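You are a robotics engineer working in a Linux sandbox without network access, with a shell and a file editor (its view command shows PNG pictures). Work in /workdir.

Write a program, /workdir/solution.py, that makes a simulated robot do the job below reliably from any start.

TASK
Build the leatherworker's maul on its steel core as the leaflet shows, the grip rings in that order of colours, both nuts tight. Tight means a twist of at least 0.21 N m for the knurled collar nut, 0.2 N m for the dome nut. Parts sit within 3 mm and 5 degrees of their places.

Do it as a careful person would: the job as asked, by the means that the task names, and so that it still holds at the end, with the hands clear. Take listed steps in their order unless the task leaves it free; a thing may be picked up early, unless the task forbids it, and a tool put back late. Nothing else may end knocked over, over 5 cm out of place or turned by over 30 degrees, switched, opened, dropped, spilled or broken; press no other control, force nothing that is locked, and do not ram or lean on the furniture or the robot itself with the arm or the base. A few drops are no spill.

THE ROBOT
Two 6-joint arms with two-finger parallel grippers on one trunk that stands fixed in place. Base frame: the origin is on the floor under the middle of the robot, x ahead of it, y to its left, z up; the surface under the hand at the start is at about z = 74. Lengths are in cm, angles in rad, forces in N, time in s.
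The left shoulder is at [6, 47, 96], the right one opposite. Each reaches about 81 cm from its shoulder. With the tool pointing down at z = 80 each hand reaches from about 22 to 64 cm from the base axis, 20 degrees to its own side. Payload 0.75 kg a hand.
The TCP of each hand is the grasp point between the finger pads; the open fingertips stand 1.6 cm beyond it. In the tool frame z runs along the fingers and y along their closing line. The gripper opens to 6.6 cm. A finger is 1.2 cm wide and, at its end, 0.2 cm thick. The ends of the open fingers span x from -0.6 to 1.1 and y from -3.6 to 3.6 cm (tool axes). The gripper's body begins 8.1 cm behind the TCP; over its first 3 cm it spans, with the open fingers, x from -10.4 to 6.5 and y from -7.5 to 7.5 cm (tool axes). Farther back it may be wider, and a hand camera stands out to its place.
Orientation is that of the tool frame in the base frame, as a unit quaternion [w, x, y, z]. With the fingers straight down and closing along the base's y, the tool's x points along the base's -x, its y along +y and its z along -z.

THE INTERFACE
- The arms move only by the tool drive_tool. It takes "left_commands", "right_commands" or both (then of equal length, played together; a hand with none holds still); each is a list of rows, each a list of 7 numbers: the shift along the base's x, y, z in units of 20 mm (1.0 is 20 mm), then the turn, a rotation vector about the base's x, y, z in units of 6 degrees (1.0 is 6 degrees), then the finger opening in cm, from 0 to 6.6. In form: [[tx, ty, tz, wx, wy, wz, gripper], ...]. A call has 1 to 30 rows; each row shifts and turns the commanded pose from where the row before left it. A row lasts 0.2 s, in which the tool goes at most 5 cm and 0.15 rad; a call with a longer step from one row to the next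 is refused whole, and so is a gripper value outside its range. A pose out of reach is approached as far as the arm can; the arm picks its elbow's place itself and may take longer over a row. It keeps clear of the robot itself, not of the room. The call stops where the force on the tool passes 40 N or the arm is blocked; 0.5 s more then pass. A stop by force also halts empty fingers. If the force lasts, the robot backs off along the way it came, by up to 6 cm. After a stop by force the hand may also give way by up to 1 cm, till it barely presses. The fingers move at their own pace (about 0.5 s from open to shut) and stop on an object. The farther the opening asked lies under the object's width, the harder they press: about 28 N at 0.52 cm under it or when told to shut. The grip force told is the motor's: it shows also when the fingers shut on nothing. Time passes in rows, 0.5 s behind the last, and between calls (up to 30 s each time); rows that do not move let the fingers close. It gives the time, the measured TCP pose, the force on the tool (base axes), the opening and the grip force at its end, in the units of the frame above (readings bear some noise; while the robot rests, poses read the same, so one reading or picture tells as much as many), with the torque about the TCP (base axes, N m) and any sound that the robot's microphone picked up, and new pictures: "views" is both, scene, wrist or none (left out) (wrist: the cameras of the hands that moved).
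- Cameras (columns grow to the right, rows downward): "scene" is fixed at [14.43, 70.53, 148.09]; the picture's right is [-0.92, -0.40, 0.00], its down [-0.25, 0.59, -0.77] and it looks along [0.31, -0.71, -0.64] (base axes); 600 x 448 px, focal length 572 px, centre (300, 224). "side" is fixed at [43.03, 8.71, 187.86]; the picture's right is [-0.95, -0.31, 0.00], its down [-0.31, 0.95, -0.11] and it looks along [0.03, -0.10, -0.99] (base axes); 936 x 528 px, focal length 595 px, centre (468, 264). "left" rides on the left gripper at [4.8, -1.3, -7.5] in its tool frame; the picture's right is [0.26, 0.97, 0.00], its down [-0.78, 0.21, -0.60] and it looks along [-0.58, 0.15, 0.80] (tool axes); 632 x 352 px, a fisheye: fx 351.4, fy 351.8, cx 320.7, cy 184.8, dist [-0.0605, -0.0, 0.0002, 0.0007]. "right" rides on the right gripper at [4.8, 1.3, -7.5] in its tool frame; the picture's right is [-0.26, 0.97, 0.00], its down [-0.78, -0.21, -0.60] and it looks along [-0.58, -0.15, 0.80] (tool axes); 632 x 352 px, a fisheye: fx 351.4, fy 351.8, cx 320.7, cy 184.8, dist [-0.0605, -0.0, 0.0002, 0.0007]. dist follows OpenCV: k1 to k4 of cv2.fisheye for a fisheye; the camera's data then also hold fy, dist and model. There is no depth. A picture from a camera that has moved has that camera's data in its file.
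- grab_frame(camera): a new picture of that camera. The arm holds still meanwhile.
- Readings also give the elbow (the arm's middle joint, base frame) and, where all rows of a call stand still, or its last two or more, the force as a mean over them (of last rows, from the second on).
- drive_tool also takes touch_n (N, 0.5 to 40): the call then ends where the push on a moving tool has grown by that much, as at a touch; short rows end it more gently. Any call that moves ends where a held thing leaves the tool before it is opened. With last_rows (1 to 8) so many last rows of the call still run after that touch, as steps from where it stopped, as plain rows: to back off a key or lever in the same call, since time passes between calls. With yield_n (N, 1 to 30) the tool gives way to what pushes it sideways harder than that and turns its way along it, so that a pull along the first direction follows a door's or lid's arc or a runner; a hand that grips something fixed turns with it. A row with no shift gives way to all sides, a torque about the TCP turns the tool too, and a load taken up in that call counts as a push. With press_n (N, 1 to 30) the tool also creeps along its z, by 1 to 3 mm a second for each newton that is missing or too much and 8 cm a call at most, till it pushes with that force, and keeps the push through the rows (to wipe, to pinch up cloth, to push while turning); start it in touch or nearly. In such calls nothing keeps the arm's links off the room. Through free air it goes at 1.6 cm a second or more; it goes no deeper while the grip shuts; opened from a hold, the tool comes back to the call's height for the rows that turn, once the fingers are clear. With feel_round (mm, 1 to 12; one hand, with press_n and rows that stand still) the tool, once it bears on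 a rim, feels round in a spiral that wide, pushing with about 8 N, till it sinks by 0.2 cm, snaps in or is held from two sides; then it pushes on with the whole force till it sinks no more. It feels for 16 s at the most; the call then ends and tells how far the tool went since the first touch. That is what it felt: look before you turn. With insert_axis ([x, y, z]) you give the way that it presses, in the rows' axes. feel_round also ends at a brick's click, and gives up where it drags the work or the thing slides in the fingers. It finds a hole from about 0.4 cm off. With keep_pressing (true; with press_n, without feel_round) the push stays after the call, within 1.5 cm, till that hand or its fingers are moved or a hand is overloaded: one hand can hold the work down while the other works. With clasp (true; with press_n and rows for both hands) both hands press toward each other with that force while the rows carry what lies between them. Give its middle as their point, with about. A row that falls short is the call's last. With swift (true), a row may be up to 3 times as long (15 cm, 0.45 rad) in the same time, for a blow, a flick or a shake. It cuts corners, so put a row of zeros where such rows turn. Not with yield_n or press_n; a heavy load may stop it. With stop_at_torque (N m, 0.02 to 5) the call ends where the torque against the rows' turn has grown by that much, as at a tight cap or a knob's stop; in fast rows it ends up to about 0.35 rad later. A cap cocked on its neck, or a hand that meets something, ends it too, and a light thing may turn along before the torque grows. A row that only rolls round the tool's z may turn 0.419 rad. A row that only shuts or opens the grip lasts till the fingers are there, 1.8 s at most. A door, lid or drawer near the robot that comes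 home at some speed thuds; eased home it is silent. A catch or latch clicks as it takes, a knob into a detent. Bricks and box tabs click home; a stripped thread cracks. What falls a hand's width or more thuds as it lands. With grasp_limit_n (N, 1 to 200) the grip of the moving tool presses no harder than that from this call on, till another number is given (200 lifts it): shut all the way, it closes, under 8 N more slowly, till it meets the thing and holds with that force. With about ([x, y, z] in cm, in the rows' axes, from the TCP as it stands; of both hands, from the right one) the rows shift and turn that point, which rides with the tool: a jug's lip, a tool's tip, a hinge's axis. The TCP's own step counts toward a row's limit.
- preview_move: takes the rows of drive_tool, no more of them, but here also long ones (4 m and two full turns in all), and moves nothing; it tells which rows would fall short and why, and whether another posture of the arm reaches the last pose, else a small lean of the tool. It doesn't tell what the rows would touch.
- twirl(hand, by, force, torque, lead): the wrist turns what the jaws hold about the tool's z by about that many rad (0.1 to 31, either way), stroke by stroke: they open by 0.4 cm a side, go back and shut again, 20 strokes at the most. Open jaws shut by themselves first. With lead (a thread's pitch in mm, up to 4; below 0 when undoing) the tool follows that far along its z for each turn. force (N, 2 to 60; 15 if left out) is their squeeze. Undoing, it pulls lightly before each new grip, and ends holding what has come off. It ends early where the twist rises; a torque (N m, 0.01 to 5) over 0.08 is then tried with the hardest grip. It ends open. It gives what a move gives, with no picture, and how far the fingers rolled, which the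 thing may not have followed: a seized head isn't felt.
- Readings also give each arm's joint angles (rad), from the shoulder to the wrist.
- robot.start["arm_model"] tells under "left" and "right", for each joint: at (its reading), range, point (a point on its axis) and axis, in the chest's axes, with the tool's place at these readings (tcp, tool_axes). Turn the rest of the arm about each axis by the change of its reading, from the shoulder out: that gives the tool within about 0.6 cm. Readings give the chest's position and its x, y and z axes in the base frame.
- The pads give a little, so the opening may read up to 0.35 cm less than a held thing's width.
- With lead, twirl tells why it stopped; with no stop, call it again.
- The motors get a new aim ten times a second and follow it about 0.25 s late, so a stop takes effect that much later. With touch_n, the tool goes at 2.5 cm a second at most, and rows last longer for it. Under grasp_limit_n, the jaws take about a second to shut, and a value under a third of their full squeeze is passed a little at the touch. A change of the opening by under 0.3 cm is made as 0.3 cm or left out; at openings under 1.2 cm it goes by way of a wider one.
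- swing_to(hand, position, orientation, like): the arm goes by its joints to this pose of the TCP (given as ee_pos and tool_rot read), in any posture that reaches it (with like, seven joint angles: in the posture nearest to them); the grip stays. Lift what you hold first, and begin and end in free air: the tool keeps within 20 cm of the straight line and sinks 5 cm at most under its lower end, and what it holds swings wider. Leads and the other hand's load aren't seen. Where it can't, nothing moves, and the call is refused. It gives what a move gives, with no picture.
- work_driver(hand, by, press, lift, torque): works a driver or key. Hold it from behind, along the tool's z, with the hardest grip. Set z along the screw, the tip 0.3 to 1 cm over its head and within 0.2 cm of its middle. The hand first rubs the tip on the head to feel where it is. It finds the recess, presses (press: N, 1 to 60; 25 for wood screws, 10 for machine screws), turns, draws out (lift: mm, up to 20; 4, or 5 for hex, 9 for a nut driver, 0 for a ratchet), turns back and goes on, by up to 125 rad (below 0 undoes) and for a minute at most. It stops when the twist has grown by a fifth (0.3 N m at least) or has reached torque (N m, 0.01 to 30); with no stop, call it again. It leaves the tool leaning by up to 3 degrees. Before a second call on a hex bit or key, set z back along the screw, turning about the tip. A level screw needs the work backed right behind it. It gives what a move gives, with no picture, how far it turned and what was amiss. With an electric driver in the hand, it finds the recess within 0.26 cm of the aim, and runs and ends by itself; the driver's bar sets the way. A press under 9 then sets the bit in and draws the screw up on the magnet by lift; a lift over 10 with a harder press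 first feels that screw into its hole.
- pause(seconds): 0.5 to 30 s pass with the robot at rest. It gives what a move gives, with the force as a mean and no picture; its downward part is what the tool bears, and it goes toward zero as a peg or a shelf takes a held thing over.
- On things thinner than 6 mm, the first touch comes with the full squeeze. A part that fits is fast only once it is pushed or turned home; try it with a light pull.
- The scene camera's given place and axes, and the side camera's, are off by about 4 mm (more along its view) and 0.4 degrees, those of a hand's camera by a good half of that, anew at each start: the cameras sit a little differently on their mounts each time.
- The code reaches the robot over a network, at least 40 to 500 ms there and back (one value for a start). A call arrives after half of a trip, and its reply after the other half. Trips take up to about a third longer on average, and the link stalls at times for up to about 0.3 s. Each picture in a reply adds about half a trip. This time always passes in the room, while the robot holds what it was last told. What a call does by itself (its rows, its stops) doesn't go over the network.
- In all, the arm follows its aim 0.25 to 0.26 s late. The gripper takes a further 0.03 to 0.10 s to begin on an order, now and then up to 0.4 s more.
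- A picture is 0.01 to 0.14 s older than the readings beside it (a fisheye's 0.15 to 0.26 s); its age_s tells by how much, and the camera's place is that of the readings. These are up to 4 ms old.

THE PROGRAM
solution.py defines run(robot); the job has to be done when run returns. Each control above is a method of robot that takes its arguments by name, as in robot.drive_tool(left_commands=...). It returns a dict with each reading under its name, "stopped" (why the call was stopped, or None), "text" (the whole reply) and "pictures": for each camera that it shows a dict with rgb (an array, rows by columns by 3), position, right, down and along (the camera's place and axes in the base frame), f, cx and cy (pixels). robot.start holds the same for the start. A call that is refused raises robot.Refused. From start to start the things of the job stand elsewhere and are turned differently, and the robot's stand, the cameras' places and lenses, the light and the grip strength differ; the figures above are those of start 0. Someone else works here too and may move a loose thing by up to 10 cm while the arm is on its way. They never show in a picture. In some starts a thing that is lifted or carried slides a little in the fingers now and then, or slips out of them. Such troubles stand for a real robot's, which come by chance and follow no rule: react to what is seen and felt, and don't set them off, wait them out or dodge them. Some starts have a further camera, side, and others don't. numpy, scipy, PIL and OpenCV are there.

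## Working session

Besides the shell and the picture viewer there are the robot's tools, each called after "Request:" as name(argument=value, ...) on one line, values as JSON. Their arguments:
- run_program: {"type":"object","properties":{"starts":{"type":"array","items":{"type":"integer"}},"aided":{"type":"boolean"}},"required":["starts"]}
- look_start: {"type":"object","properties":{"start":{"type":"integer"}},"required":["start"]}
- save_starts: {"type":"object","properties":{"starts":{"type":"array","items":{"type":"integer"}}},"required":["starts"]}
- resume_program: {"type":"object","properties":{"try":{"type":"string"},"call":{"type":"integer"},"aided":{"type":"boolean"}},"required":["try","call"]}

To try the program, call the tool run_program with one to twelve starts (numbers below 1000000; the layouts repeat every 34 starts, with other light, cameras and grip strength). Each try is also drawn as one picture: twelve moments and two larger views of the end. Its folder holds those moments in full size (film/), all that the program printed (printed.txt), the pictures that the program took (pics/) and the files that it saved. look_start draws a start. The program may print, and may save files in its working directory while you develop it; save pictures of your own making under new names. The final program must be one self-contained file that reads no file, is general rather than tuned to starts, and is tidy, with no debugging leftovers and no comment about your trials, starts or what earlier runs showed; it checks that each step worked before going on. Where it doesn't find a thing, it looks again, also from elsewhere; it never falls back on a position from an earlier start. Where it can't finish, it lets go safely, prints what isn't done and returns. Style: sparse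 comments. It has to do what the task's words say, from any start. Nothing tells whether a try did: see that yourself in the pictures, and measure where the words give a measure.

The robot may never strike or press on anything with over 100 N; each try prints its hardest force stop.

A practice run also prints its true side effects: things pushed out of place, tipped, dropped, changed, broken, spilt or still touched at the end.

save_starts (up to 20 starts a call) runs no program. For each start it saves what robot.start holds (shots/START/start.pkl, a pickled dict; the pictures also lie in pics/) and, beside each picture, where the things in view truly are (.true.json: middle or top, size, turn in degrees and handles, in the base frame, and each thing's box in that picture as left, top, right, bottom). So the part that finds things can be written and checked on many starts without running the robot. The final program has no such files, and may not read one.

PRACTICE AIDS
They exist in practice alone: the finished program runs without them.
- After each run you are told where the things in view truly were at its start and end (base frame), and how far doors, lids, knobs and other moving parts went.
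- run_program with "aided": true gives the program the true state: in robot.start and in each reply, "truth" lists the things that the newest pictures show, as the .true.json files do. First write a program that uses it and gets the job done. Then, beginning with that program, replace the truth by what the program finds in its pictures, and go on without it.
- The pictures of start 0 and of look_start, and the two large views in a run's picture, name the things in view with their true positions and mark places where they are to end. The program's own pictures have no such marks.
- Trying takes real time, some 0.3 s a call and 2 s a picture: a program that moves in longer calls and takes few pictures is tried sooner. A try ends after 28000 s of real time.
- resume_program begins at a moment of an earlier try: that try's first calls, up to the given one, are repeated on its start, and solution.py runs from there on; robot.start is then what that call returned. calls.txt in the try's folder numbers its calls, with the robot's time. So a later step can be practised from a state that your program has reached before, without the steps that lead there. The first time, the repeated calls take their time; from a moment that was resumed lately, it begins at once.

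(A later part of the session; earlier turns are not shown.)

```bash
cd /workdir; cat src/plan.py
```

```text
def first(entry):
    return entry[0]


def solid(points):
    points = np.array(points, float)
    return points, np.unique(ConvexHull(points).equations.round(6), axis=0)


def box(*spans):
    return solid([(x, y, z) for x in spans[0] for y in spans[1] for z in spans[2]])


TIP, EASY = (-0.3, 1.0), 3.3
FINGER = solid([(x, y, z) for z, xs, thick in ((1.6, TIP, 0.25), (-4.5, (-3, 2.6), 2.2), (-7.5, (-3, 2.6), 2.2))
                for x in xs for y in (0, thick)])
BODY = [box((-3, 2), (-7.6, 7.6), (-9.7, -7.2)), box((-3.8, 2), (-3, 3), (-23, -9.7)),
        box((-10.5, -4), (-3, 3), (-13.5, -9)), box((2, 6.5), (-3, 3), (-11, -7))]


def shell(kind, centre, axis):
    """Points on a part's surface."""
    u, v = across(axis)
    circle = np.outer(np.cos(ANGLES[::3]), u) + np.outer(np.sin(ANGLES[::3]), v)
    heights = np.linspace(-kind.half, kind.half, 2 + int(kind.half))
    rings = [kind.radius * circle + h * axis for h in heights] + [0.5 * kind.radius * circle[::2] + kind.half * axis]
    return centre + np.vstack(rings)


class Room:
    """What the hand has to stay clear of."""

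    def __init__(self, world, without=None):
        self.world = world
        core = world.core
        rod = core.points(np.outer(np.arange(0.5, CORE_TOP, 0.5), UP))
        socket = core.x[:3] + np.c_[3.8 * np.cos(ANGLES[::2]), 3.8 * np.sin(ANGLES[::2]), np.full(24, 0.7)]
        rim = world.board.points(board_rim(1.0)[0])
        parts = [shell(p.kind, p.centre, p.axis) for p in world.parts + world.stack if p is not without]
        self.points = np.vstack([rod, socket, rim, *parts])
        self.radii = np.r_[np.where(rod[:, 2] < BOARD + SHANK_TOP, SHANK, ROD), np.zeros(len(self.points) - len(rod))]

    def gap(self, arm, q, width, held=None, floor=0.0):
        """The least distance of the hand, the forearm and a held part; floor is added to that from the table."""
        p, R = arm.forward(q)
        near = np.linalg.norm(self.points - p, axis=1) < 28
        local, radii = (self.points[near] - p) @ R, self.radii[near]
        jaw = np.c_[local[:, 0], abs(local[:, 1]) - width / 2, local[:, 2]]
        pieces = BODY + ([held] if held else [])
        gaps = [(local @ planes[:, :3].T + planes[:, 3]).max(1) for _, planes in pieces]
        gaps.append((jaw @ FINGER[1][:, :3].T + FINGER[1][:, 3]).max(1))
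        gap = (np.min(gaps, 0) - radii).min(initial=9)
        wrist = p - HAND * R[:, 2]
        back = -(rz(q[0]) @ ry(q[1] + q[2]))[:, 2]
        d = self.points[:45] - wrist
        gap = min(gap, np.linalg.norm(d - np.outer(np.clip(d @ back, 0, FOREARM), back), axis=1).min() - 4)
        tips = FINGER[0] + [0, width / 2, 0]
        P = p + np.vstack([tips, tips * [1, -1, 1]] + [corners for corners, _ in pieces]) @ R.T
        return min(gap, (P[:, 2] - self.world.surface(P)).min() + floor, self.world.within(P).min())

    def passable(self, arm, path, width, held, margin):
        for a, b in zip(path, path[1:]):
            count = int(max(abs(b - a)[:3].max() * 50, abs(b - a)[3:].max() * 16)) + 2
            if any(self.gap(arm, q, width, held) < margin for q in np.linspace(a, b, count)):
                return False
        return True

    def route(self, arm, goal, width, held=None):
        """Joint positions that lead to the goal: straight, else over raised or drawn-back places."""
        def aside(q, height, back):
            p, R = arm.forward(q)
            p = np.r_[p[:2] - back * unit(p[:2] - arm.shoulder[:2]), max(p[2] + 1, height)]
            return arm.solve(p, R, q)
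        ends = [self.gap(arm, q, width, held) for q in (arm.q, goal)]
        ways = [[]]
        for back in (0, 6, 14):
            for height in (85, 92, 102, 106):
                up, down = aside(arm.q, height, back), aside(goal, height, back)
                ways += [[up], [down], [up, down], [aside(arm.q, 85, 0), up, down, aside(goal, 85, 0)]]
        ways = [[arm.q, *way, goal] for way in ways if all(q is not None for q in way)]
        ways.sort(key=lambda way: abs(np.diff(way, axis=0) * [2, 2, 2, 1, 1, 1]).max(1).sum() + 0.05 * len(way))
        for margin in (2.0, 1.0, 0.4):
            for way in ways:
                if self.passable(arm, way, width, held, min(margin, min(ends) - 0.1 / margin)):
                    return way[1:]
        raise Trouble(f"the {arm.name} arm finds no free way")


def strain(q):
    """How awkward a posture is: near the wrist's dead point, a joint's end or full stretch."""
    if q is None:
        return np.inf
    slack = np.minimum(q - LOW, HIGH - q).min()
    return 6 * max(0, 0.3 - abs(q[4])) + 6 * max(0, 0.2 - slack) + 3 * max(0, 0.75 - q[2]) + 0.05 * q[3] ** 2


def align(a, b):
    """The least turn that takes direction a to b."""
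    c = np.cross(a, b)
    return rot(unit(c) * np.arctan2(np.linalg.norm(c), a @ b))


def frames(axis):
    """Frames round an axis, as columns: heading, closing line, axis. The first has a level closing line."""
    level = unit(np.cross(axis, [1.0, 0, 0] if abs(axis[2]) > 0.99 else -UP))
    return [np.c_[np.cross(level, axis), level, axis] @ rz(a) for a in np.radians(np.arange(0, 360, 10))]


class Grip:
    """A part between the fingers: its middle and axis in the tool's frame.

    The tool leans by tilt against the part's axis, and the fingers' leading corner lies by the axis, near the
    part's far face. Past a quarter turn they come from below, and end where a dome begins.
    """

    def __init__(self, kind, tilt, depth=0.0):
        self.kind, self.tilt, self.R = kind, tilt, tool(0, tilt)
        corners = np.array([[x, 0, 1.6] for x in TIP]) @ self.R.T
        share = np.clip(0.5 + np.tan(tilt), 0, 1)
        bite = 3.6 if kind.name == "head" else 0.22
        rise = bite - kind.half - corners[:, 2].min() if np.cos(tilt) > 0 else 0.1 - corners[:, 2].max()
        self.centre = -np.array([depth - corners[:, 0] @ [1 - share, share], 0, rise]) @ self.R
        self.axis, self.width, self.score = self.R[2], min(2 * kind.radius + 1.2, OPEN), 0.45

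    def solid(self):
        return solid(shell(self.kind, self.centre, self.axis)[::2])

    def on(self, centre, frame):
        """The tool's pose with the part at this middle, in this frame."""
        R = frame @ self.R
        R = align(R @ self.axis, frame[:, 2]) @ R
        return centre - R @ self.centre, R


class Planner:
    """Chooses grips, places and postures."""

    def __init__(self, world, arms):
        self.world, self.arms = world, arms
        self.builder = min(arms, key=lambda arm: np.linalg.norm(arm.shoulder - world.core.x[:3]))
        self.bearing = np.arctan2(*(world.core.x[:2] - self.builder.shoulder[:2])[::-1])

    def on_core(self, grip, foot, yaw):
        """The tool's pose with the part's foot so high up the core."""
        core = self.world.core
        return grip.on(core.points((foot + grip.kind.half) * UP), rot(core.x[3:]) @ rz(self.bearing + yaw))

    def stances(self, arm, P, distances):
        """Joints from which the hand's camera sees a place between the open fingers: cost, joints, camera's place."""
        room, found = Room(self.world), []
        bearing = np.arctan2(*(P[:2] - arm.shoulder[:2])[::-1])
        sight, eye = unit([-0.42, 0.1 * arm.side, 0.9]), np.array([4.8, -1.3 * arm.side, -7.5])
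        tall = room.points[room.points[:, 2] > P[2] + 1]
        for distance in distances:
            for tilt in np.radians([-25, -10, 5, 20, 35]):
                for off in np.radians([0, -25, 25, -55, 55]):
                    R = tool(bearing + off, tilt)
                    camera = P - R @ sight * distance
                    q = arm.solve(camera - R @ eye, R)
                    if strain(q) < 1.5 and room.gap(arm, q, OPEN) > 1.5:
                        hidden = np.linalg.norm(np.linspace(camera, P, 25)[:-5, None] - tall, axis=2).min(initial=9)
                        found.append((strain(q) + distance / 10 + max(0, 2.5 - hidden), q, camera))
        return found

    def reach(self, arm, room, grip, centre, turns):
        """The cheapest of these frames in which the hand can come down on a part, as cost and frame."""
        ways = []
        for frame in turns:
            p, R = grip.on(centre, frame)
            q = arm.solve(p, R) if R[2, 2] < -0.3 else None
            over = None if q is None else arm.solve(p + 3.5 * UP, R, q)
            if over is not None:
                cost = strain(q) + strain(over) + 4 * abs(R[2, 1]) + 0.15 * abs(q[3]) + 0.1 * q[5] ** 2
                ways.append((cost, frame, q, over))
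        best = (np.inf, None)
        for cost, frame, q, over in sorted(ways, key=first):
            if cost < best[0]:
                gap = min(room.gap(arm, k, grip.width, floor=0.75) for k in (q, over))
                if gap > 0.3:
                    best = min(best, (cost + 2 * max(0, 0.95 - gap), frame), key=first)
        return best

    def heading(self, grip, room, seat):
        """The cheapest heading with which a part held so goes from over the tip down to its seat, and the cost."""
        arm, best = self.builder, (np.inf, None)
        for yaw in np.radians([0, -10, 10, -20, 20, -30, 30, -40, 40, -50, 50, -60, 60]):
            cost, q = 0.3 * yaw ** 2, None
            for foot in np.linspace(CORE_TOP + 1.5, seat, 6):
                before, q = q, arm.solve(*self.on_core(grip, foot, yaw), q)
                cost += strain(q) / 2
                if q is None or cost > best[0]:
                    break
                cost += 0 if before is None else 0.3 * abs(q - before).max()
            else:
                gap = room.gap(arm, q, grip.width, floor=1)
                if gap > 0.05:
                    best = min(best, (cost + 3 * max(0, 0.6 - gap), yaw), key=first)
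        return best

    def axes(self, part):
        """The directions that may count as a part's up."""
        return [part.axis] if part.kind.name in ("dome nut", "pommel") else [part.axis, -part.axis]

    def takes(self, part, seat, without=None):
        """The cheapest way for the builder to take a part straight to the core: cost, grip, frame."""
        room, best = Room(self.world, without or part), (np.inf, None, None)
        for tilt in np.radians([60, 65] if part.kind.name == "head" else [30, 35, 40, 45, 50, 60, 70, 80]):
            grip = Grip(part.kind, tilt)
            cost, frame = self.reach(self.builder, room, grip, part.centre, [f for a in self.axes(part) for f in frames(a)])
            if cost < best[0]:
                best = min(best, (cost + self.heading(grip, room, seat)[0] + tilt, grip, frame), key=first)
        return best

    def lifts(self, part, without=None):
        """Ways for either arm to take a part in order to stand it up; a part on its head goes on its side first."""
        room, turns, ways = Room(self.world, without or part), [f for a in self.axes(part) for f in frames(a)], []
        lying = abs(part.axis[2]) < 0.4
        tilts = [40, 45, 50, -40, -45] if lying else [0, 15, 30, 40, 50, -20, -40]
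        if max(a[2] for a in self.axes(part)) < -0.4:
            tilts = [130, 135, 140, -130, -135, -140]
        for arm in self.arms:
            for tilt in np.radians(tilts):
                grip = Grip(part.kind, tilt)
                cost, frame = self.reach(arm, room, grip, part.centre, turns)
                if frame is not None:
                    ways.append((cost + 0.3 * (arm is not self.builder) + 0.5 * abs(tilt - 0.3), arm, grip, frame))
        return sorted(ways, key=first)

    def spots(self, kind, room, near):
        """Free, flat places before the builder, best first."""
        core = self.world.core.x[:3]
        P = grid(27, 56, core[1] - 32, core[1] + 24, 0, 2.0).reshape(-1, 3)
        P[:, 2] = self.world.surface(P)
        others = room.points[room.points[:, 2] > BOARD + 0.05]
        free = np.linalg.norm(P[:, None, :2] - others[:, :2], axis=2).min(1) - kind.radius
        cost = 0.5 * np.maximum(0, 6 - free) + 0.03 * np.linalg.norm(P - near, axis=1)
        cost += 0.1 * np.maximum(0, abs(np.linalg.norm((P - self.builder.shoulder)[:, :2], axis=1) - 50) - 8)
        cost += 0.2 * np.maximum(0, 14 - np.linalg.norm(P - core, axis=1))
        good = (free > 2) & (abs(self.world.off_board(P)) > kind.radius + 2)
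        return P[good][np.argsort(cost[good])]

    def puts(self, arm, grip, seat, without=None, strict=True):
        """Where to set down a part held so, that it can go on from there: the part as it will lie, and the frame."""
        room, kind, upright = Room(self.world, without), grip.kind, np.cos(grip.tilt) > 0
        turns = frames(UP) if upright else [f @ ry(a) for f in frames(UP) for a in (np.pi / 2, -np.pi / 2)]
        tried = []
        for P in self.spots(kind, room, without.centre if without else arm.pose()[0]):
            if len(tried) < 30 and all(np.linalg.norm(P - other) > 3 for other in tried):
                tried.append(P)
                centre = P + UP * (kind.half if upright else kind.radius)
                cost, frame = self.reach(arm, room, grip, centre, turns)
                if cost < 3 or cost < np.inf and not strict:
                    part = Fit(kind, centre, frame[:, 2])
                    if not strict or (self.takes(part, seat, without)[0] < EASY if upright else self.lifts(part, without)):
                        return part, frame
        return None

    def step(self, part, seat):
        """The next move with a part: cost, arm, grip, frame, and whether it goes straight to the core."""
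        cost, grip, frame = self.takes(part, seat)
        for extra, arm, other, turn in self.lifts(part)[:8] if cost > EASY else ():
            if extra + EASY - 0.5 < cost and self.puts(arm, other, seat, part):
                return extra + EASY, arm, other, turn, False
        return cost, grip and self.builder, grip, frame, True

    def arc(self, grip, foot, yaws, near, pitch=0.0):
        """Joint positions that carry the fingers round a nut on the core."""
        path = []
        for yaw in yaws:
            q = self.builder.solve(*self.on_core(grip, foot + pitch * (yaw - yaws[0]) / (2 * np.pi), yaw), near)
            near = near if q is None else q
            path.append(q)
        return path

    def sweep(self, kind, foot, seat):
        """The grip and the headings, clockwise, that give a nut's longest clear stroke."""
        arm, room, best = self.builder, Room(self.world), (0, None, None)
        for tilt in np.radians(np.arange(25, 81, 5)):
            grip, ends = Grip(kind, tilt, 0.45 * np.sin(tilt)), []
            for way in (1, -1):
                yaws = way * np.radians(np.arange(0, 76, 7.5))
                high, low = (self.arc(grip, height, yaws, None) for height in (foot, seat))
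                k = 0
                while (k < len(yaws) and max(strain(high[k]), strain(low[k])) < 0.5
                       and abs(low[k] - low[max(k - 1, 0)]).max() < 0.42 and room.gap(arm, low[k], grip.width) > 0.05):
                    k += 1
                ends.append(yaws[:k])
            yaws = np.r_[ends[0][::-1], ends[1][1:]]
            best = max(best, (len(yaws) + tilt, grip, yaws), key=first)
        if len(best[2]) < 5:
            raise Trouble(f"there is no room to turn the {kind.name}")
        return best[1:]
```

```bash
cd /workdir; cat src/job.py
```

```text
SURVEY = [((24, 40, 100), 0, -5), ((40, 42, 101), -25, -15), ((52, 40, 101), -75, 0), ((38, 22, 102), 5, -12),
          ((33, 7, 101), -10, 0), ((24, 18, 98), -50, 10), ((30, 14, 92), 35, 5), ((31, 33, 90), -35, 20)]
RINGS = [c + " ring" for c in "black brown beige red beige red beige brown black".split()]


class Job:
    def __init__(self, robot):
        self.robot, self.world = robot, World()
        self.arms = [Arm(robot, "left"), Arm(robot, "right")]
        self.stands = {name: Stand() for name in ("scene", "side") if name in robot.start["pictures"]}
        self.planner = self.builder = None
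        self.todo = [KINDS[name] for name in ["head", "plate", "collar nut", *RINGS, "pommel", "dome nut"]]
        self.seat, self.bias = 1.0, np.zeros(2)

    def picture(self, name, mount):
        return View(self.robot.grab_frame(camera=name)["pictures"][name], mount)

    def look(self, arm):
        return self.picture(arm.name, arm)

    def go(self, arm, q, **options):
        """Take the hand to these joint positions by a free way."""
        path = [q]
        if self.planner:
            path = Room(self.world).route(arm, q, max(arm.width, arm.grip), arm.held and arm.held.solid())
        stopped = arm.follow(path, **options)
        if stopped:
            raise Mishap(f"the {arm.name} arm was stopped: {stopped}")

    def line(self, arm, p, R, pace=0.5, **options):
        """Move the tool straight to a pose. Gives why it stopped, or None."""
        p0, R0 = arm.pose()
        turn, path, q = rotvec(R @ R0.T), [], arm.q
        for t in np.linspace(0, 1, int(max(np.linalg.norm(p - p0) / 1.2, np.linalg.norm(turn) / 0.06)) + 2)[1:]:
            q = arm.solve(p0 + t * (p - p0), rot(t * turn) @ R0, q)
            if q is None:
                raise Mishap(f"a place is out of the {arm.name} arm's reach")
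            path.append(q)
        return arm.follow(path, pace, **options)

    def shift(self, arm, d, **options):
        p, R = arm.pose()
        return self.line(arm, p + d, R, **options)

    def park(self, arm):
        home = arm.solve(np.array([22, 52 * arm.side, 104.0]), tool(0, 0))
        if abs(arm.q - home).max() > 0.1:
            self.go(arm, home)

    def clear_for(self, arm):
        self.park(self.arms[arm is self.arms[0]])

    def survey(self):
        for arm in self.arms:
            self.park(arm)
        views = [self.picture(name, stand) for name, stand in self.stands.items()]
        for arm in self.arms:
            self.clear_for(arm)
            for (x, y, z), yaw, tilt in SURVEY:
                R = tool(np.radians(yaw * arm.side), np.radians(tilt))
                self.go(arm, arm.solve(np.array([x, y * arm.side, z], float), R), still=2)
                views.append(self.look(arm))
            if not self.planner and not arm.find_pads(views[-len(SURVEY):]):
                raise Trouble(f"the {arm.name} hand's fingertips aren't found in its pictures")
        return views

    def get_bearings(self):
        """Find board, core, leaflet and parts, and with them the errors of the arms and cameras."""
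        world = self.world
        for arm in self.arms:
            p, R = arm.pose()
            self.go(arm, arm.solve(np.r_[p[:2], max(p[2], 104)], R))
            self.park(arm)
        world.views = self.survey()
        world.calibrate(self.arms)
        world.find_core()
        world.find_leaflet()
        self.planner = Planner(world, self.arms)
        arm = self.builder = self.planner.builder
        self.clear_for(arm)
        for yaw, tilt in ((0.7, 45), (0.2, 30), (-0.2, 50), (-0.7, 35)):
            p, R = self.planner.on_core(Grip(KINDS["plate"], np.radians(tilt)), CORE_TOP + 1, yaw)
            q = arm.solve(p - 5 * unit(R[:, 2] * [1, 1, 0]), R)
            if strain(q) < 2:
                self.go(arm, q, still=2)
                view = self.look(arm)
                world.views.append(view)
                for span in (0.4, 0.15):
                    good = world.sight_core(view, span)
                    world.sight_board(view, 25 * span)
                    world.adjust(rounds=2)
                log("tipview", good, world.core.points(CORE_TOP * UP), view.wobble.x * 100)
                show(view, "tip")
        keep("survey", self)
        world.take_stock(world.views, self.todo)
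        log("core", world.core.x[:3], np.degrees(world.core.x[3:]), world.leaflet, [a.pad_shift for a in self.arms])
        world.views = []

    def search(self):
        """Look over the whole table anew, and from closer by if the next part isn't seen."""
        world, kind = self.world, self.todo[0]
        views = self.survey()
        world.take_stock(views, self.todo)
        for x in (34, 50, 66):
            if not any(part.kind is kind for part in world.parts):
                for y in (-50, -30, -10, 10, 30):
                    arm, P = self.arms[y < 0], np.array([x, y, BOARD])
                    stances = self.planner.stances(arm, P, (24, 32))
                    if stances:
                        self.clear_for(arm)
                        self.go(arm, min(stances, key=first)[1], still=2)
                        views.append(self.look(arm))
                world.take_stock(views, self.todo)

    def locate(self, arm, part, near):
        """A close look at a part; more of them, from other sides, unless it plainly stands as thought."""
        kind, views = part.kind, []
        stances = self.planner.stances(arm, part.centre, np.array([15, 19, 24, 30, 36]) + kind.half)
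        if not stances:
            raise Trouble(f"the {kind.name} can't be looked at")
        arm.grip = OPEN
        for count in (1, 2, 3):
            def cost(stance):
                sight = unit(stance[2] - part.centre)
                apart = min([np.linalg.norm(sight - unit(v.cam.c - part.centre)) for v in views], default=1)
                return stance[0] + 0.4 * abs(stance[1] - near).max() - 4 * min(apart, 0.55)
            self.go(arm, min(stances, key=cost)[1], still=2)
            views.append(self.look(arm))
            if count == 1 and part.axis[2] > 0.995 and (kind.name != "dome nut" or part.sure):
                fit = self.world.refind(part, views[0])
                log("locate", kind.name, arm.name, fit.centre - part.centre, fit.score, fit.seen)
                show(views[0], "pick", fit)
                if fit.score > 0.42:
                    break
            elif count > 1:
                fits = self.world.identify(part.centre, views, [kind]) + [fit_part(views, kind, part.centre, part.axis)]
                fit = max(fits, key=lambda f: f.score)
                log("identify", kind.name, arm.name, fit.centre, fit.axis, fit.scores, [(f.axis.round(1), round(f.score, 2)) for f in fits])
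                for v in views:
                    show(v, "ident", fit)
                if fit.score > 0.5 or fit.score < 0.2:
                    break
        if fit.score < 0.3:
            self.world.parts.remove(part)
            raise Mishap(f"the {kind.name} isn't where it was")
        part.centre, part.axis, part.sure = fit.centre, fit.axis, True

    def pick(self, arm, part, grip, frame):
        kind = part.kind
        p, R = grip.on(part.centre, frame)
        arm.grip = grip.width
        self.go(arm, arm.solve(p + 3.5 * UP, R, arm.q))
        self.world.parts.remove(part)
        stopped = self.line(arm, p + 0.4 * UP, R, touch_n=TOUCH)
        if not stopped:
            ok = arm.settle(p, R, (0.12, 0.12, 0.1), 0.03, 4, touch_n=TOUCH)
        log(" at", stopped, arm.pose()[0] - p, arm.force, np.degrees(grip.tilt), arm.q)
        if np.linalg.norm(arm.pose()[0] - p) > 0.4:
            self.world.parts.append(part)
            raise Mishap(f"the fingers don't get round the {kind.name}")
        arm.set_grip(0)
        log(" width", arm.width, arm.pose()[0] - p, arm.reply[arm.name + "_finger_force"])
        if abs(arm.width + 0.1 - 2 * kind.radius) > 0.35:
            self.world.parts.append(part)
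            raise Mishap(f"the {kind.name} isn't between the fingers")
        arm.held = grip
        self.line(arm, p + 3.5 * UP, R, still=2)
        self.inspect(arm, self.look(arm))

    def inspect(self, arm, view):
        """Measure how the part sits in the fingers."""
        held, (p, R) = arm.held, arm.pose()
        if arm.width < held.kind.radius:
            raise Mishap(f"the {held.kind.name} has slipped out")
        centre, fits = p + R @ held.centre, []
        for reach, turn in ((9, 0), (36, 0), (36, 0.25), (36, -0.25), (45, 0.5), (45, -0.5)):
            axis = R @ ry(turn) @ held.axis
            start = slide(view, held.kind, centre, axis, reach)
            fits.append(fit_part([view], held.kind, start, axis, 3 * np.eye(3), 0.1, anchor=centre))
            if fits[-1].score > 0.9 * held.score:
                break
        fit = max(fits, key=lambda f: f.score)
        centre, axis = (fit.centre - p) @ R, fit.axis @ R
        show(view, "held", fit)
        log(" held", (centre - held.centre) @ held.R.T, np.degrees(np.cross(held.axis, axis)), fit.score, fit.seen, arm.width, len(fits))
        if fit.score < 0.2:
            raise Mishap(f"the {held.kind.name} isn't seen in the fingers")
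        held.centre, held.axis, held.score = centre, axis, fit.score
        return fit

    def set_down(self, arm, strict=True):
        put = strict and self.planner.puts(arm, arm.held, self.seat) or self.planner.puts(arm, arm.held, self.seat, strict=False)
        if not put:
            raise Trouble(f"there is no place to set the {arm.held.kind.name} down")
        part, frame = put
        p, R = arm.held.on(part.centre, frame)
        self.go(arm, arm.solve(p + 3.5 * UP, R, arm.q), still=2)
        self.inspect(arm, self.look(arm))
        p, R = arm.held.on(part.centre + 0.08 * UP, frame)
        stopped = self.line(arm, p + 0.3 * UP, R, touch_n=TOUCH)
        if not stopped:
            arm.settle(p, R, (0.5, 0.5, 0.08), 0.05, 3, touch_n=TOUCH)
        log(" put", part.centre, stopped, arm.pose()[0] - p, arm.force)
        if arm.pose()[0][2] > p[2] + 0.5:
            raise Mishap(f"something lies under the {part.kind.name}")
        self.release(arm)
        self.shift(arm, 3.5 * UP)
        self.world.parts.append(part)

    def release(self, arm):
        held, arm.held = arm.held, None
        arm.set_grip(held.width)

    def fetch(self, kind):
        """Get a part into the builder's hand; one that it can't take as it lies is first set down for it."""
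        seen_by = None
        for _ in range(8):
            choices = [(*self.planner.step(part, self.seat), part) for part in self.world.parts if part.kind is kind]
            if not choices:
                raise Mishap(f"no {kind.name} is found")
            cost, arm, grip, frame, direct, part = min(choices, key=first)
            if arm is None:
                raise Trouble(f"no hand can get at the {kind.name}")
            log("fetch", kind.name, part.centre, part.axis, arm.name, direct, cost, arm.reply["clock"])
            self.clear_for(arm)
            if seen_by != (arm, part):
                self.locate(arm, part, arm.solve(*grip.on(part.centre, frame)))
                seen_by = arm, part
                continue
            self.pick(arm, part, grip, frame)
            if direct:
                return
            self.set_down(arm)
        raise Mishap(f"the {kind.name} doesn't come to lie well")

    def sight_tip(self, views):
        """The core has some play in its socket: find anew how it leans."""
        core = self.world.core
        core.guess, core.spread = core.x.copy(), np.array([0.02, 0.02, 1e-3, 0.004, 0.004, 1e-4])
        before = core.points(CORE_TOP * UP)
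        for span in (0.35, 0.12):
            good = [self.world.sight_core(view, span, max(self.seat + 0.2, CORE_TOP - 7)) for view in views]
            self.world.adjust(views, 2)
        log(" tip", np.array(good), core.points(CORE_TOP * UP), (core.points(CORE_TOP * UP) - before) @ rz(self.planner.bearing))
        for v in views:
            show(v, "tip")

    def sink(self, pose_at, start, end):
        """Lower the held part by the shoulder alone, which keeps it over the tip. Gives how high its foot is then."""
        arm = self.builder
        for _ in range(9):
            foot = start + arm.pose()[0][2] - pose_at(start)[0][2]
            log("  sink", (arm.pose()[0] - pose_at(CORE_TOP)[0]) @ rz(self.planner.bearing), arm.force @ rz(self.planner.bearing))
            if foot < end or arm.force[2] > BEARING:
                break
            arm.nudge(np.array([0, 0.25 / -jacobian(arm.q)[2, 1], 0, 0, 0, 0]), touch_n=TOUCH)
        return foot

    def engage(self, yaw):
        """Bring the held part's bore over the core's tip."""
        arm, held, planner = self.builder, self.builder.held, self.planner
        sides = [arm.solve(*planner.on_core(held, CORE_TOP + 2.2, yaw + turn)) for turn in (-0.7, 0.7, 0)]
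        self.go(arm, min(sides, key=lambda q: 9 if q is None else strain(q) + 2 * (q is sides[2]) + 0.2 * abs(q - arm.q).max()), still=2)
        views = [self.look(arm)]
        self.inspect(arm, views[0])
        for offset in ((0, 0), (0.14, 0), (-0.14, 0), (0, 0.12), (0, -0.12), (0.28, 0), (-0.28, 0), (0, 0)):
            self.line(arm, *planner.on_core(held, CORE_TOP + 1.1, yaw), pace=0.8, still=2)
            views[1:] = [self.look(arm)]
            self.inspect(arm, views[1])
            self.sight_tip(views)
            miss = rz(planner.bearing + yaw) @ [*(self.bias + offset), 0]

            def pose_at(foot):
                p, R = planner.on_core(held, foot, yaw)
                return p + miss, R
            ok = arm.settle(*pose_at(CORE_TOP + 0.5), (0.04, 0.04, 0.22), 0.015)
            log(" over", ok, offset, np.degrees(yaw), arm.q)
            self.sink(pose_at, CORE_TOP + 0.5, CORE_TOP - 0.7)
            view = self.look(arm)
            fit = self.inspect(arm, view)
            at = (fit.centre - held.kind.half * fit.axis - self.world.core.points(CORE_TOP * UP)) @ rz(planner.bearing + yaw)
            log(" in", at, arm.force)
            if at[2] < -0.4 or held.kind.name == "dome nut" and np.linalg.norm(at[:2]) < 0.3:
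                return
            self.shift(arm, 1.2 * UP)
        raise Mishap(f"the {held.kind.name} doesn't go onto the core")

    def lower(self, yaw, end):
        """Slide the held part down the core."""
        arm, held, foot = self.builder, self.builder.held, CORE_TOP - 0.7
        for foot in np.linspace(foot, end + 0.5, int((foot - end) / 5) + 2)[1:]:
            p, R = self.planner.on_core(held, foot, yaw)
            stopped = self.line(arm, p, R, touch_n=25)
            log(" down", foot, stopped, arm.pose()[0] - p, arm.force)
            if stopped:
                break
        self.inspect(arm, self.look(arm))
        p, R = self.planner.on_core(held, end + 0.15, yaw)
        arm.settle(p, R, (0.15, 0.15, 0.12), 0.04, 3, touch_n=TOUCH)
        log(" down", arm.pose()[0] - p, arm.force)

    def back_off(self):
        arm = self.builder
        self.shift(arm, UP - 4.5 * unit(arm.pose()[1][:, 2] * [1, 1, 0]), still=2)

    def foot_of(self, kind, foot, view):
        """How high up the core a part is seen that is thought to stand so high, and how well."""
        core = self.world.core
        centre, axis = core.points((foot + kind.half) * UP), rot(core.x[3:])[:, 2]
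        fit = fit_part([view], kind, centre, axis, np.diag([8, 8, 0.3]), 0.002, (9, 7, 5, 3, 2, 1.5))
        show(view, "seat", fit)
        log(" foot", kind.name, foot, fit.centre - centre, fit.score, fit.seen)
        return foot + (fit.centre - centre) @ axis, fit.score

    def mount(self, kind):
        arm = self.builder
        self.fetch(kind)
        end = {"collar nut": SHANK_TOP - 0.1, "dome nut": CORE_TOP - 0.1}.get(kind.name, self.seat)
        cost, yaw = self.planner.heading(arm.held, Room(self.world), end)
        if yaw is None:
            raise Mishap(f"the {kind.name} can't be put on as it is held")
        self.engage(yaw)
        if kind.name == "dome nut":
            self.start_nut(yaw)
        else:
            self.lower(yaw, end)
        self.release(arm)
        self.back_off()
        foot, score = self.foot_of(kind, end, self.look(arm))
        if score < 0.2 or abs(foot - end) > 0.4:
            raise Mishap(f"the {kind.name} isn't seen in its place")
        if kind.pitch:
            self.tighten(kind, foot)

    def start_nut(self, yaw):
        arm, held = self.builder, self.builder.held
        foot = CORE_TOP + arm.pose()[0][2] - self.planner.on_core(held, CORE_TOP, yaw)[0][2]
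        path = self.planner.arc(held, foot, yaw - np.radians(np.arange(0, 76, 7.5)), arm.q, held.kind.pitch)
        path = path[1:next((k for k, q in enumerate(path) if strain(q) > 1), None)]
        for part in np.array_split(path, 2):
            stopped = arm.follow(part, free=False)
            log(" start", len(path), stopped, arm.pose()[0] - arm.forward(part[-1])[0], arm.force, arm.torque)

    def tighten(self, kind, foot):
        arm, planner = self.builder, self.planner
        grip, yaws = planner.sweep(kind, foot, self.seat)
        log("sweep", np.degrees(grip.tilt), np.degrees(yaws[[0, -1]]))
        p, R = planner.on_core(grip, foot, yaws[0])
        arm.grip = grip.width
        self.go(arm, arm.solve(p - 4 * R[:, 2], R, arm.q))
        self.line(arm, p, R, still=2)
        advance, hard = kind.pitch * (yaws[0] - yaws[-1]) / (2 * np.pi), 0
        for k in range(int(1.4 / advance)):
            seen, score = self.foot_of(kind, foot, self.look(arm))
            foot += 0.5 * (seen - foot) * (score > 0.25)
            p, R = planner.on_core(grip, foot, yaws[0])
            ok = arm.settle(p, R, (0.1, 0.1, 0.12), 0.04, 3)
            near = foot < self.seat + 0.25
            arm.set_grip(0, grasp_limit_n=LIMIT(hard))
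            log(k, "foot", foot, ok, "w", arm.width, arm.reply[arm.name + "_finger_force"], arm.force, arm.torque, arm.reply["clock"])
            path = planner.arc(grip, foot, yaws, arm.q, kind.pitch)[1:]
            twists = []
            for part in np.array_split(path, 5 if near else 1):
                stopped = arm.follow(part, 1.6, free=False)
                log("    ", stopped, arm.pose()[0] - arm.forward(part[-1])[0], np.degrees(rotvec(arm.pose()[1] @ arm.forward(part[-1])[1].T)), arm.force, arm.torque, arm.width, sounds(arm))
                twists.append(arm.torque[2])
                if stopped or arm.torque[2] > MOST:
                    break
            hard += max(twists) > 0.3
            arm.set_grip(grip.width, grasp_limit_n=200)
            if hard >= HARD or arm.torque[2] > MOST or max(twists) > MOST:
                break
            foot = max(foot - advance, self.seat - 0.1)
            arm.follow(planner.arc(grip, foot, yaws[::-1], arm.q)[1:], 2, still=2)
        self.back_off()
        self.foot_of(kind, self.seat, self.look(arm))

    def recover(self):
        """Free the hands after a mishap."""
        for arm in self.arms:
            p, R = arm.pose()
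            at_core = np.linalg.norm((p - self.world.core.x[:3])[:2]) < 4
            if arm.held and arm.width > arm.held.kind.radius and not (at_core and p[2] < BOARD + CORE_TOP):
                self.shift(arm, 2 * UP)
                self.set_down(arm, strict=False)
            elif at_core or p[2] < BOARD + 6:
                arm.held = None
                arm.set_grip(max(arm.grip, arm.width + 1.2))
                self.back_off() if at_core else self.shift(arm, 4 * UP)
            arm.held, arm.grip = None, OPEN

    def build(self):
        while self.todo:
            kind = self.todo[0]
            for attempt in range(4):
                try:
                    if attempt:
                        self.recover()
                        self.search()
                    self.mount(kind)
                    break
                except Mishap as mishap:
                    log("MISHAP", traceback.format_exc(limit=-2))
                    reason = mishap
            else:
                raise reason
            core = self.world.core
            self.world.stack.append(Fit(kind, core.points((self.seat + kind.half) * UP), rot(core.x[3:])[:, 2]))
            self.seat += 2 * kind.half
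            self.todo.pop(0)
        for arm in self.arms:
            self.park(arm)
```

```bash
cd /workdir; cat src/vis.py
```

```text
def drum(radius, height, bevel):
    h = height / 2
    return [(radius - bevel, -h), (radius, bevel - h), (radius, h - bevel), (radius - bevel, h)]


class Kind:
    """A round part: its rims (radius, height over its middle), its bore and its colour."""

    def __init__(self, name, rims, bore, colour, pitch=None):
        self.name, self.rims, self.bore, self.colour, self.pitch = name, np.array(rims), bore, colour, pitch
        self.radius, self.half = self.rims[:, 0].max(), self.rims[-1, 1]


DOME_RIMS = [(1.2, -1.05), (1.31, -0.94), (1.31, 0), (1.17, 0.45), (0.84, 0.8), (0.33, 1.0), (0.05, 1.05)]
KINDS = {k.name: k for k in [
    Kind("head", drum(2.8, 6.6, 0.16), 0.66, "pale"),
    Kind("plate", drum(2.3, 0.8, 0.07), 0.65, "pale"),
    Kind("collar nut", drum(1.63, 1.4, 0.13), 0.61, "brass", 0.175),
    Kind("black ring", drum(1.5, 1.1, 0.06), 0.46, "black"),
    Kind("brown ring", drum(1.6, 1.1, 0.06), 0.46, "brown"),
    Kind("beige ring", drum(1.7, 1.1, 0.06), 0.46, "beige"),
    Kind("red ring", drum(1.7, 1.1, 0.06), 0.46, "red"),
    Kind("pommel", drum(1.8, 0.9, 0.2), 0.45, "brass"),
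    Kind("dome nut", DOME_RIMS, 0.46, "brass", 0.125)]}
HEAD, PLATE, COLLAR, DOME = (KINDS[name] for name in ("head", "plate", "collar nut", "dome nut"))
SILHOUETTE, BORE, FACE = range(3)

# log lightness, log red/green, log green/blue against the board's grey: middle and spread
COLOURS = {
    "pale": ([-0.15, 0.01, 0.03], [0.42, 0.06, 0.08]),
    "mat": ([-0.65, -0.17, 0.14], [0.35, 0.05, 0.07]),
    "black": ([-1.35, 0.04, 0.0], [0.33, 0.08, 0.09]),
    "brown": ([-1.0, 0.35, 0.27], [0.3, 0.08, 0.1]),
    "beige": ([-0.35, 0.27, 0.45], [0.27, 0.06, 0.09]),
    "red": ([-0.95, 0.78, 0.08], [0.35, 0.16, 0.1]),
    "brass": ([-0.8, 0.26, 0.92], [0.45, 0.07, 0.2])}
WHITE = np.array([172.0, 165.0, 152.0])
MAT, BOARD = 74.0, 75.2
ANGLES = np.linspace(0, 2 * np.pi, 48, endpoint=False)


def sample(image, uv):
    flat = uv.reshape(-1, 2).astype(np.float32)
    n = len(flat)
    flat = np.pad(flat, ((0, -n % 256), (0, 0))).reshape(-1, 256, 2)
    out = cv2.remap(image, flat, None, cv2.INTER_LINEAR, borderMode=cv2.BORDER_REPLICATE)
    return out.reshape(-1, *image.shape[2:])[:n].reshape(uv.shape[:-1] + image.shape[2:])


def across(axis):
    u = unit(np.cross(axis, [1.0, 0, 0] if abs(axis[0]) < 0.8 else [0, 1.0, 0]))
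    return u, np.cross(axis, u)


class Block:
    """Numbers that are fitted to the pictures, each tied to a guess by its spread."""

    def __init__(self, guess, spread):
        self.guess, self.spread = np.array(guess, float), np.array(spread, float)
        self.x = self.guess.copy()

    def points(self, local):
        return self.x[:3] + np.asarray(local, float) @ rot(self.x[3:]).T


class Stand:
    """The mount of a fixed camera."""

    def __init__(self):
        self.calib, self.q, self.white = Block(np.zeros(6), [0.5] * 3 + [0.008] * 3), None, WHITE

    def camera(self, told, q, calib):
        return rot(calib[3:]) @ told.R, told.c + calib[:3]


def board_grey(rgb, area, white):
    """The board's colour in this picture: the middle of what looks nearly white within the area."""
    pixels = np.log(rgb[area] + 1.0)
    for _ in range(3):
        d = pixels - np.log(white)
        light, red, blue = d.mean(1), d[:, 0] - d[:, 1], d[:, 1] - d[:, 2]
        pale = (light / 0.55 + red / 0.18 > -1) & (light > -0.7) & (abs(red) < 0.14) & (abs(blue) < 0.16)
        if pale.sum() > 100:
            white = np.exp(np.median(pixels[pale], 0))
    return white


class View:
    """A picture with its colour classes and edges. Its mount, an arm or a Stand, tells where the camera truly was."""

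    def __init__(self, pic, mount):
        self.rgb, self.mount, self.q = pic["rgb"], mount, mount.q
        self.told = Cam({key: value for key, value in pic.items() if key != "rgb"})
        self.wobble = Block(np.zeros(6), [0.02] * 3 + [0.001] * 3)
        self.sightings, self.size = {}, np.array(self.rgb.shape[1::-1])
        self.update()
        uv = np.stack(np.meshgrid(np.arange(0, self.size[0], 4), np.arange(0, self.size[1], 4)), -1)
        P = self.cam.on_level(uv, BOARD)
        area = (self.cam.ray(uv)[..., 2] < -0.15) & (abs(P[..., 0] - 48) < 20) & (abs(P[..., 1] + 8) < 45)
        mount.white = board_grey(self.rgb[::4, ::4], area, mount.white)
        image = cv2.GaussianBlur(self.rgb.astype(np.float32), (0, 0), 0.7) / np.float32(mount.white)
        log = np.log(image + 0.01)
        self.light = log.mean(2)
        tone = np.dstack([self.light, log[..., 0] - log[..., 1], log[..., 1] - log[..., 2]])
        cost = {c: (((tone - np.float32(m)) / np.float32(s)) ** 2).sum(2) for c, (m, s) in COLOURS.items()}
        dim = tone - np.float32([-1.6, 0.25, 0.75])
        cost["brass"] = np.minimum(cost["brass"], 2 + ((dim / np.float32([0.4, 0.1, 0.25])) ** 2).sum(2))
        cost["black"] = np.where((self.light < -1.5) & (tone[..., 2] < 0.4), np.minimum(cost["black"], 3), cost["black"])
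        odds = {c: 1 / (1 + v / 6) ** 4 for c, v in cost.items()}
        total = sum(odds.values()) + 0.002
        self.classes = {c: (255 * v / total).astype(np.uint8) for c, v in odds.items()}
        r, g, b = cv2.split(image)
        mix = np.dstack([(r + g + b) / 3, (r - g) * 1.3, g - b])
        gx = cv2.Sobel(mix, cv2.CV_32F, 1, 0, scale=0.125)
        gy = cv2.Sobel(mix, cv2.CV_32F, 0, 1, scale=0.125)
        level = (cv2.blur(mix[..., 0], (5, 5)) + 0.15) ** 2
        self.tensor = np.dstack([(gx * gx).sum(2) / level, (gx * gy).sum(2) / level, (gy * gy).sum(2) / level])
        gross = cv2.morphologyEx((self.light < -1.15).astype(np.uint8), cv2.MORPH_OPEN, np.ones((3, 3)))
        gross &= self.classes["black"] + self.classes["pale"] > 100
        _, label = cv2.connectedComponents(gross)
        border = np.unique(np.r_[label[0], label[-1], label[:, 0], label[:, -1]])
        self.masked = cv2.dilate(np.isin(label, border[border > 0]).astype(np.uint8), np.ones((5, 5)))

    def place(self, calib):
        return self.mount.camera(self.told, self.q, calib)

    def update(self):
        R, c = self.place(self.mount.calib.x)
        self.cam = Cam(self.told.pic, rot(self.wobble.x[3:]) @ R, c + self.wobble.x[:3])

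    def like(self, colour, uv):
        return sample(self.classes[colour], uv) / 255

    def inside(self, uv, margin=2):
        return ((uv >= margin) & (uv <= self.size - 1 - margin)).all(-1)

    def shows(self, uv):
        return self.inside(uv) & (sample(self.masked, uv) == 0)

    def edge(self, uv, n):
        """Strength of an edge with normal n, less what runs across it."""
        t = sample(self.tensor, uv)
        along = t[..., 0] * n[..., 0] ** 2 + 2 * t[..., 1] * n[..., 0] * n[..., 1] + t[..., 2] * n[..., 1] ** 2
        return np.sqrt(np.maximum(along - 3 * (t[..., 0] + t[..., 2] - along), 0))


def normals(cam, P, outward):
    """Picture normals of lines through P, given as (along, outward) directions."""
    uv = cam.project(P)
    along, out = (cam.project(P + 0.05 * np.asarray(d)) - uv for d in outward)
    n = along[..., ::-1] * [1, -1]
    n /= np.maximum(np.linalg.norm(n, axis=-1, keepdims=True), 1e-9)
    return uv, n * np.where((n * out).sum(-1, keepdims=True) < 0, -1, 1)


def crest(t, rough, fine):
    """For each row the place of the crest of fine that lies by the best of rough, its index, and whether it is one."""
    rows = np.arange(len(rough))
    k = 1 + np.argmax(rough[:, 1:-1], 1)
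    for _ in range(2):
        k = np.clip(k + np.sign(np.maximum(fine[rows, k + 1], fine[rows, k]) -
                                np.maximum(fine[rows, k - 1], fine[rows, k])).astype(int), 1, len(t) - 2)
    a, b, c = fine[rows, k - 1], fine[rows, k], fine[rows, k + 1]
    off = t[k] + np.clip(0.5 * (a - c) / np.minimum(a - 2 * b + c, -1e-6), -1, 1) * (t[1] - t[0])
    return off, (rows, k), b >= np.maximum(a, c)


def slopes(cam, P, n):
    """How far each point moves along its picture normal for a shift in the room."""
    return (((cam.project(P + 0.01 * np.eye(3)[:, None]) - cam.project(P)) * n).sum(-1) / 0.01).T


def outline(cam, kind, centre, axis, count=56):
    """Points on a part's edges, their normals in the picture, and the edge that each belongs to.

    The side of a metal part mirrors the table and may vanish against it, so the near rim of its face counts too.
    """
    u, v = across(axis)
    circle = np.outer(np.cos(ANGLES), u) + np.outer(np.sin(ANGLES), v)
    P = (kind.rims[:, 0, None, None] * circle + kind.rims[:, 1, None, None] * axis).reshape(-1, 3) + centre
    sight = unit(centre - cam.c)
    d = P - cam.c
    flat = d @ np.array(across(sight)).T / np.maximum(d @ sight, 0.5)[:, None] * 1000
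    hull = cv2.convexHull(flat.astype(np.float32), returnPoints=False)[:, 0]
    hull = np.r_[hull, hull[0]]
    s = np.r_[0, np.cumsum(np.linalg.norm(np.diff(flat[hull], axis=0), axis=1))]
    at = np.linspace(0, s[-1], count, endpoint=False)
    loops = [(np.stack([np.interp(at, s, P[hull, i]) for i in range(3)], 1), slice(None), SILHOUETTE)]
    way = -np.sign(sight @ axis)
    face = centre + way * kind.half * axis
    facing = way * axis @ unit(cam.c - face)
    if facing > 0.15 and (way < 0 or kind is not DOME):
        loops.append((face + kind.bore * circle[::3], slice(None), BORE))
        if kind is PLATE or kind.colour == "brass":
            loops.append((face + kind.rims[0, 0] * circle[::2], circle[::2] @ sight < -0.25, FACE))
    found = []
    for loop, keep, role in loops:
        uv = cam.project(loop)
        n = (np.roll(uv, -1, 0) - np.roll(uv, 1, 0))[:, ::-1] * [1, -1]
        n *= np.sign(((uv - uv.mean(0)) * n).sum()) / np.maximum(np.linalg.norm(n, axis=1, keepdims=True), 1e-9)
        found.append((loop[keep], n[keep], np.full(len(loop), role)[keep]))
    return [np.concatenate(column) for column in zip(*found)]


def evidence(view, kind, uv, n, role):
    """How well each place looks like that stretch of the part's edges, from 0 to 1, and the edge's strength."""
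    e = view.edge(uv, n)
    within, beyond = view.like(kind.colour, uv - 2 * n), view.like(kind.colour, uv + 2 * n)
    darker = sample(view.light, uv + 1.5 * n) - sample(view.light, uv - 1.5 * n)
    if kind is PLATE:
        within = within + 0.7 * view.like("black", uv - 2 * n) + 0.5 * view.like("mat", uv - 2 * n)
        beyond, darker = beyond + 0.7 * view.like("black", uv + 2 * n), abs(darker)
    gate = within if kind.colour == "pale" else np.sqrt(within) * (1 - 0.85 * beyond * (role == SILHOUETTE))
    gate = np.where(role == BORE, np.clip(darker * 8, 0, 1) * np.sqrt(beyond), gate)
    return gate * e / (e + 0.025) * view.inside(uv), e, gate


def slide(view, kind, centre, axis, reach):
    """The middle, shifted across the line of sight by up to reach pixels, at which the outline fits best."""
    cam = view.cam
    P, n, role = outline(cam, kind, centre, axis, 40)
    steps = np.arange(-reach, reach + 0.1, 1.5)
    shifts = np.stack(np.meshgrid(steps, steps), -1).reshape(-1, 1, 2)
    score = evidence(view, kind, cam.project(P) + shifts, n, role)[0].mean(1)
    best = shifts[np.argmax(score * (1 - 0.15 * (shifts[:, 0] ** 2).sum(1) / reach ** 2)), 0]
    return cam.c + cam.ray(cam.project(centre) + best) * np.linalg.norm(centre - cam.c)


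class Fit:
    def __init__(self, kind, centre, axis, scores=(), seen=()):
        self.kind, self.centre, self.axis, self.scores, self.seen = kind, centre, axis, scores, seen
        self.score, self.sure = np.dot(scores, seen) / max(np.sum(seen), 0.4), False


def trace(view, kind, centre, axis, span):
    """Look for a part's edges within span pixels of its outline."""
    P, n, role = outline(view.cam, kind, centre, axis)
    uv = view.cam.project(P)
    t = np.linspace(-span - 0.5, span + 0.5, int(4 * span) + 3)
    good, e, gate = evidence(view, kind, uv[:, None] + t[:, None] * n[:, None], n[:, None], role[:, None])
    off, at, real = crest(t, e * np.sqrt(gate) * np.exp(-0.5 * (t / span) ** 2), e)
    shown = view.inside(uv) & ((role != SILHOUETTE) | view.shows(uv + (4 if kind.colour == "black" else 1) * n))
    return P, n, off, good[at] * real * shown, shown


def fit_part(views, kind, centre, axis, sure=None, axis_spread=0.1, reach=(5, 4, 3, 2, 2, 1.5), anchor=None):
    """Fit a part's middle and axis to the edges. sure is the 3 x 3 weight that ties the middle to the anchor."""
    anchor, first_axis = centre if anchor is None else anchor, axis
    tie = np.diag([0.3, 0.3, 0.3, 1 / axis_spread, 1 / axis_spread])
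    if sure is not None:
        tie[:3, :3] = sure
    for span in reach:
        traced = [trace(view, kind, centre, axis, span) for view in views]
        P, _, off, weight, shown = (np.concatenate(column) for column in zip(*traced))
        G = np.vstack([slopes(view.cam, t[0], t[1]) for view, t in zip(views, traced)])
        uv = np.array(across(axis))
        A = np.c_[G, np.cross(P - centre, G) @ uv.T]
        pull = tie @ np.r_[anchor - centre, uv @ np.cross(axis, first_axis)]
        x = np.zeros(5)
        for scale in (span, span / 2, max(span / 3, 0.5)):
            w = np.sqrt(weight) / (1 + ((off - A @ x) / scale / 1.5) ** 2)
            x = np.linalg.lstsq(np.vstack([A * w[:, None], tie]), np.r_[off * w, pull], rcond=None)[0]
        centre, axis = centre + x[:3], rot(x[3:] @ uv) @ axis
    cuts = np.cumsum([len(t[0]) for t in traced])[:-1]
    hits = np.split(weight * np.exp(-0.5 * ((off - A @ x) / 0.8) ** 2), cuts)
    shown = np.split(shown, cuts)
    return Fit(kind, centre, axis, [h.sum() / max(s.sum(), 1) for h, s in zip(hits, shown)], [s.mean() for s in shown])
```

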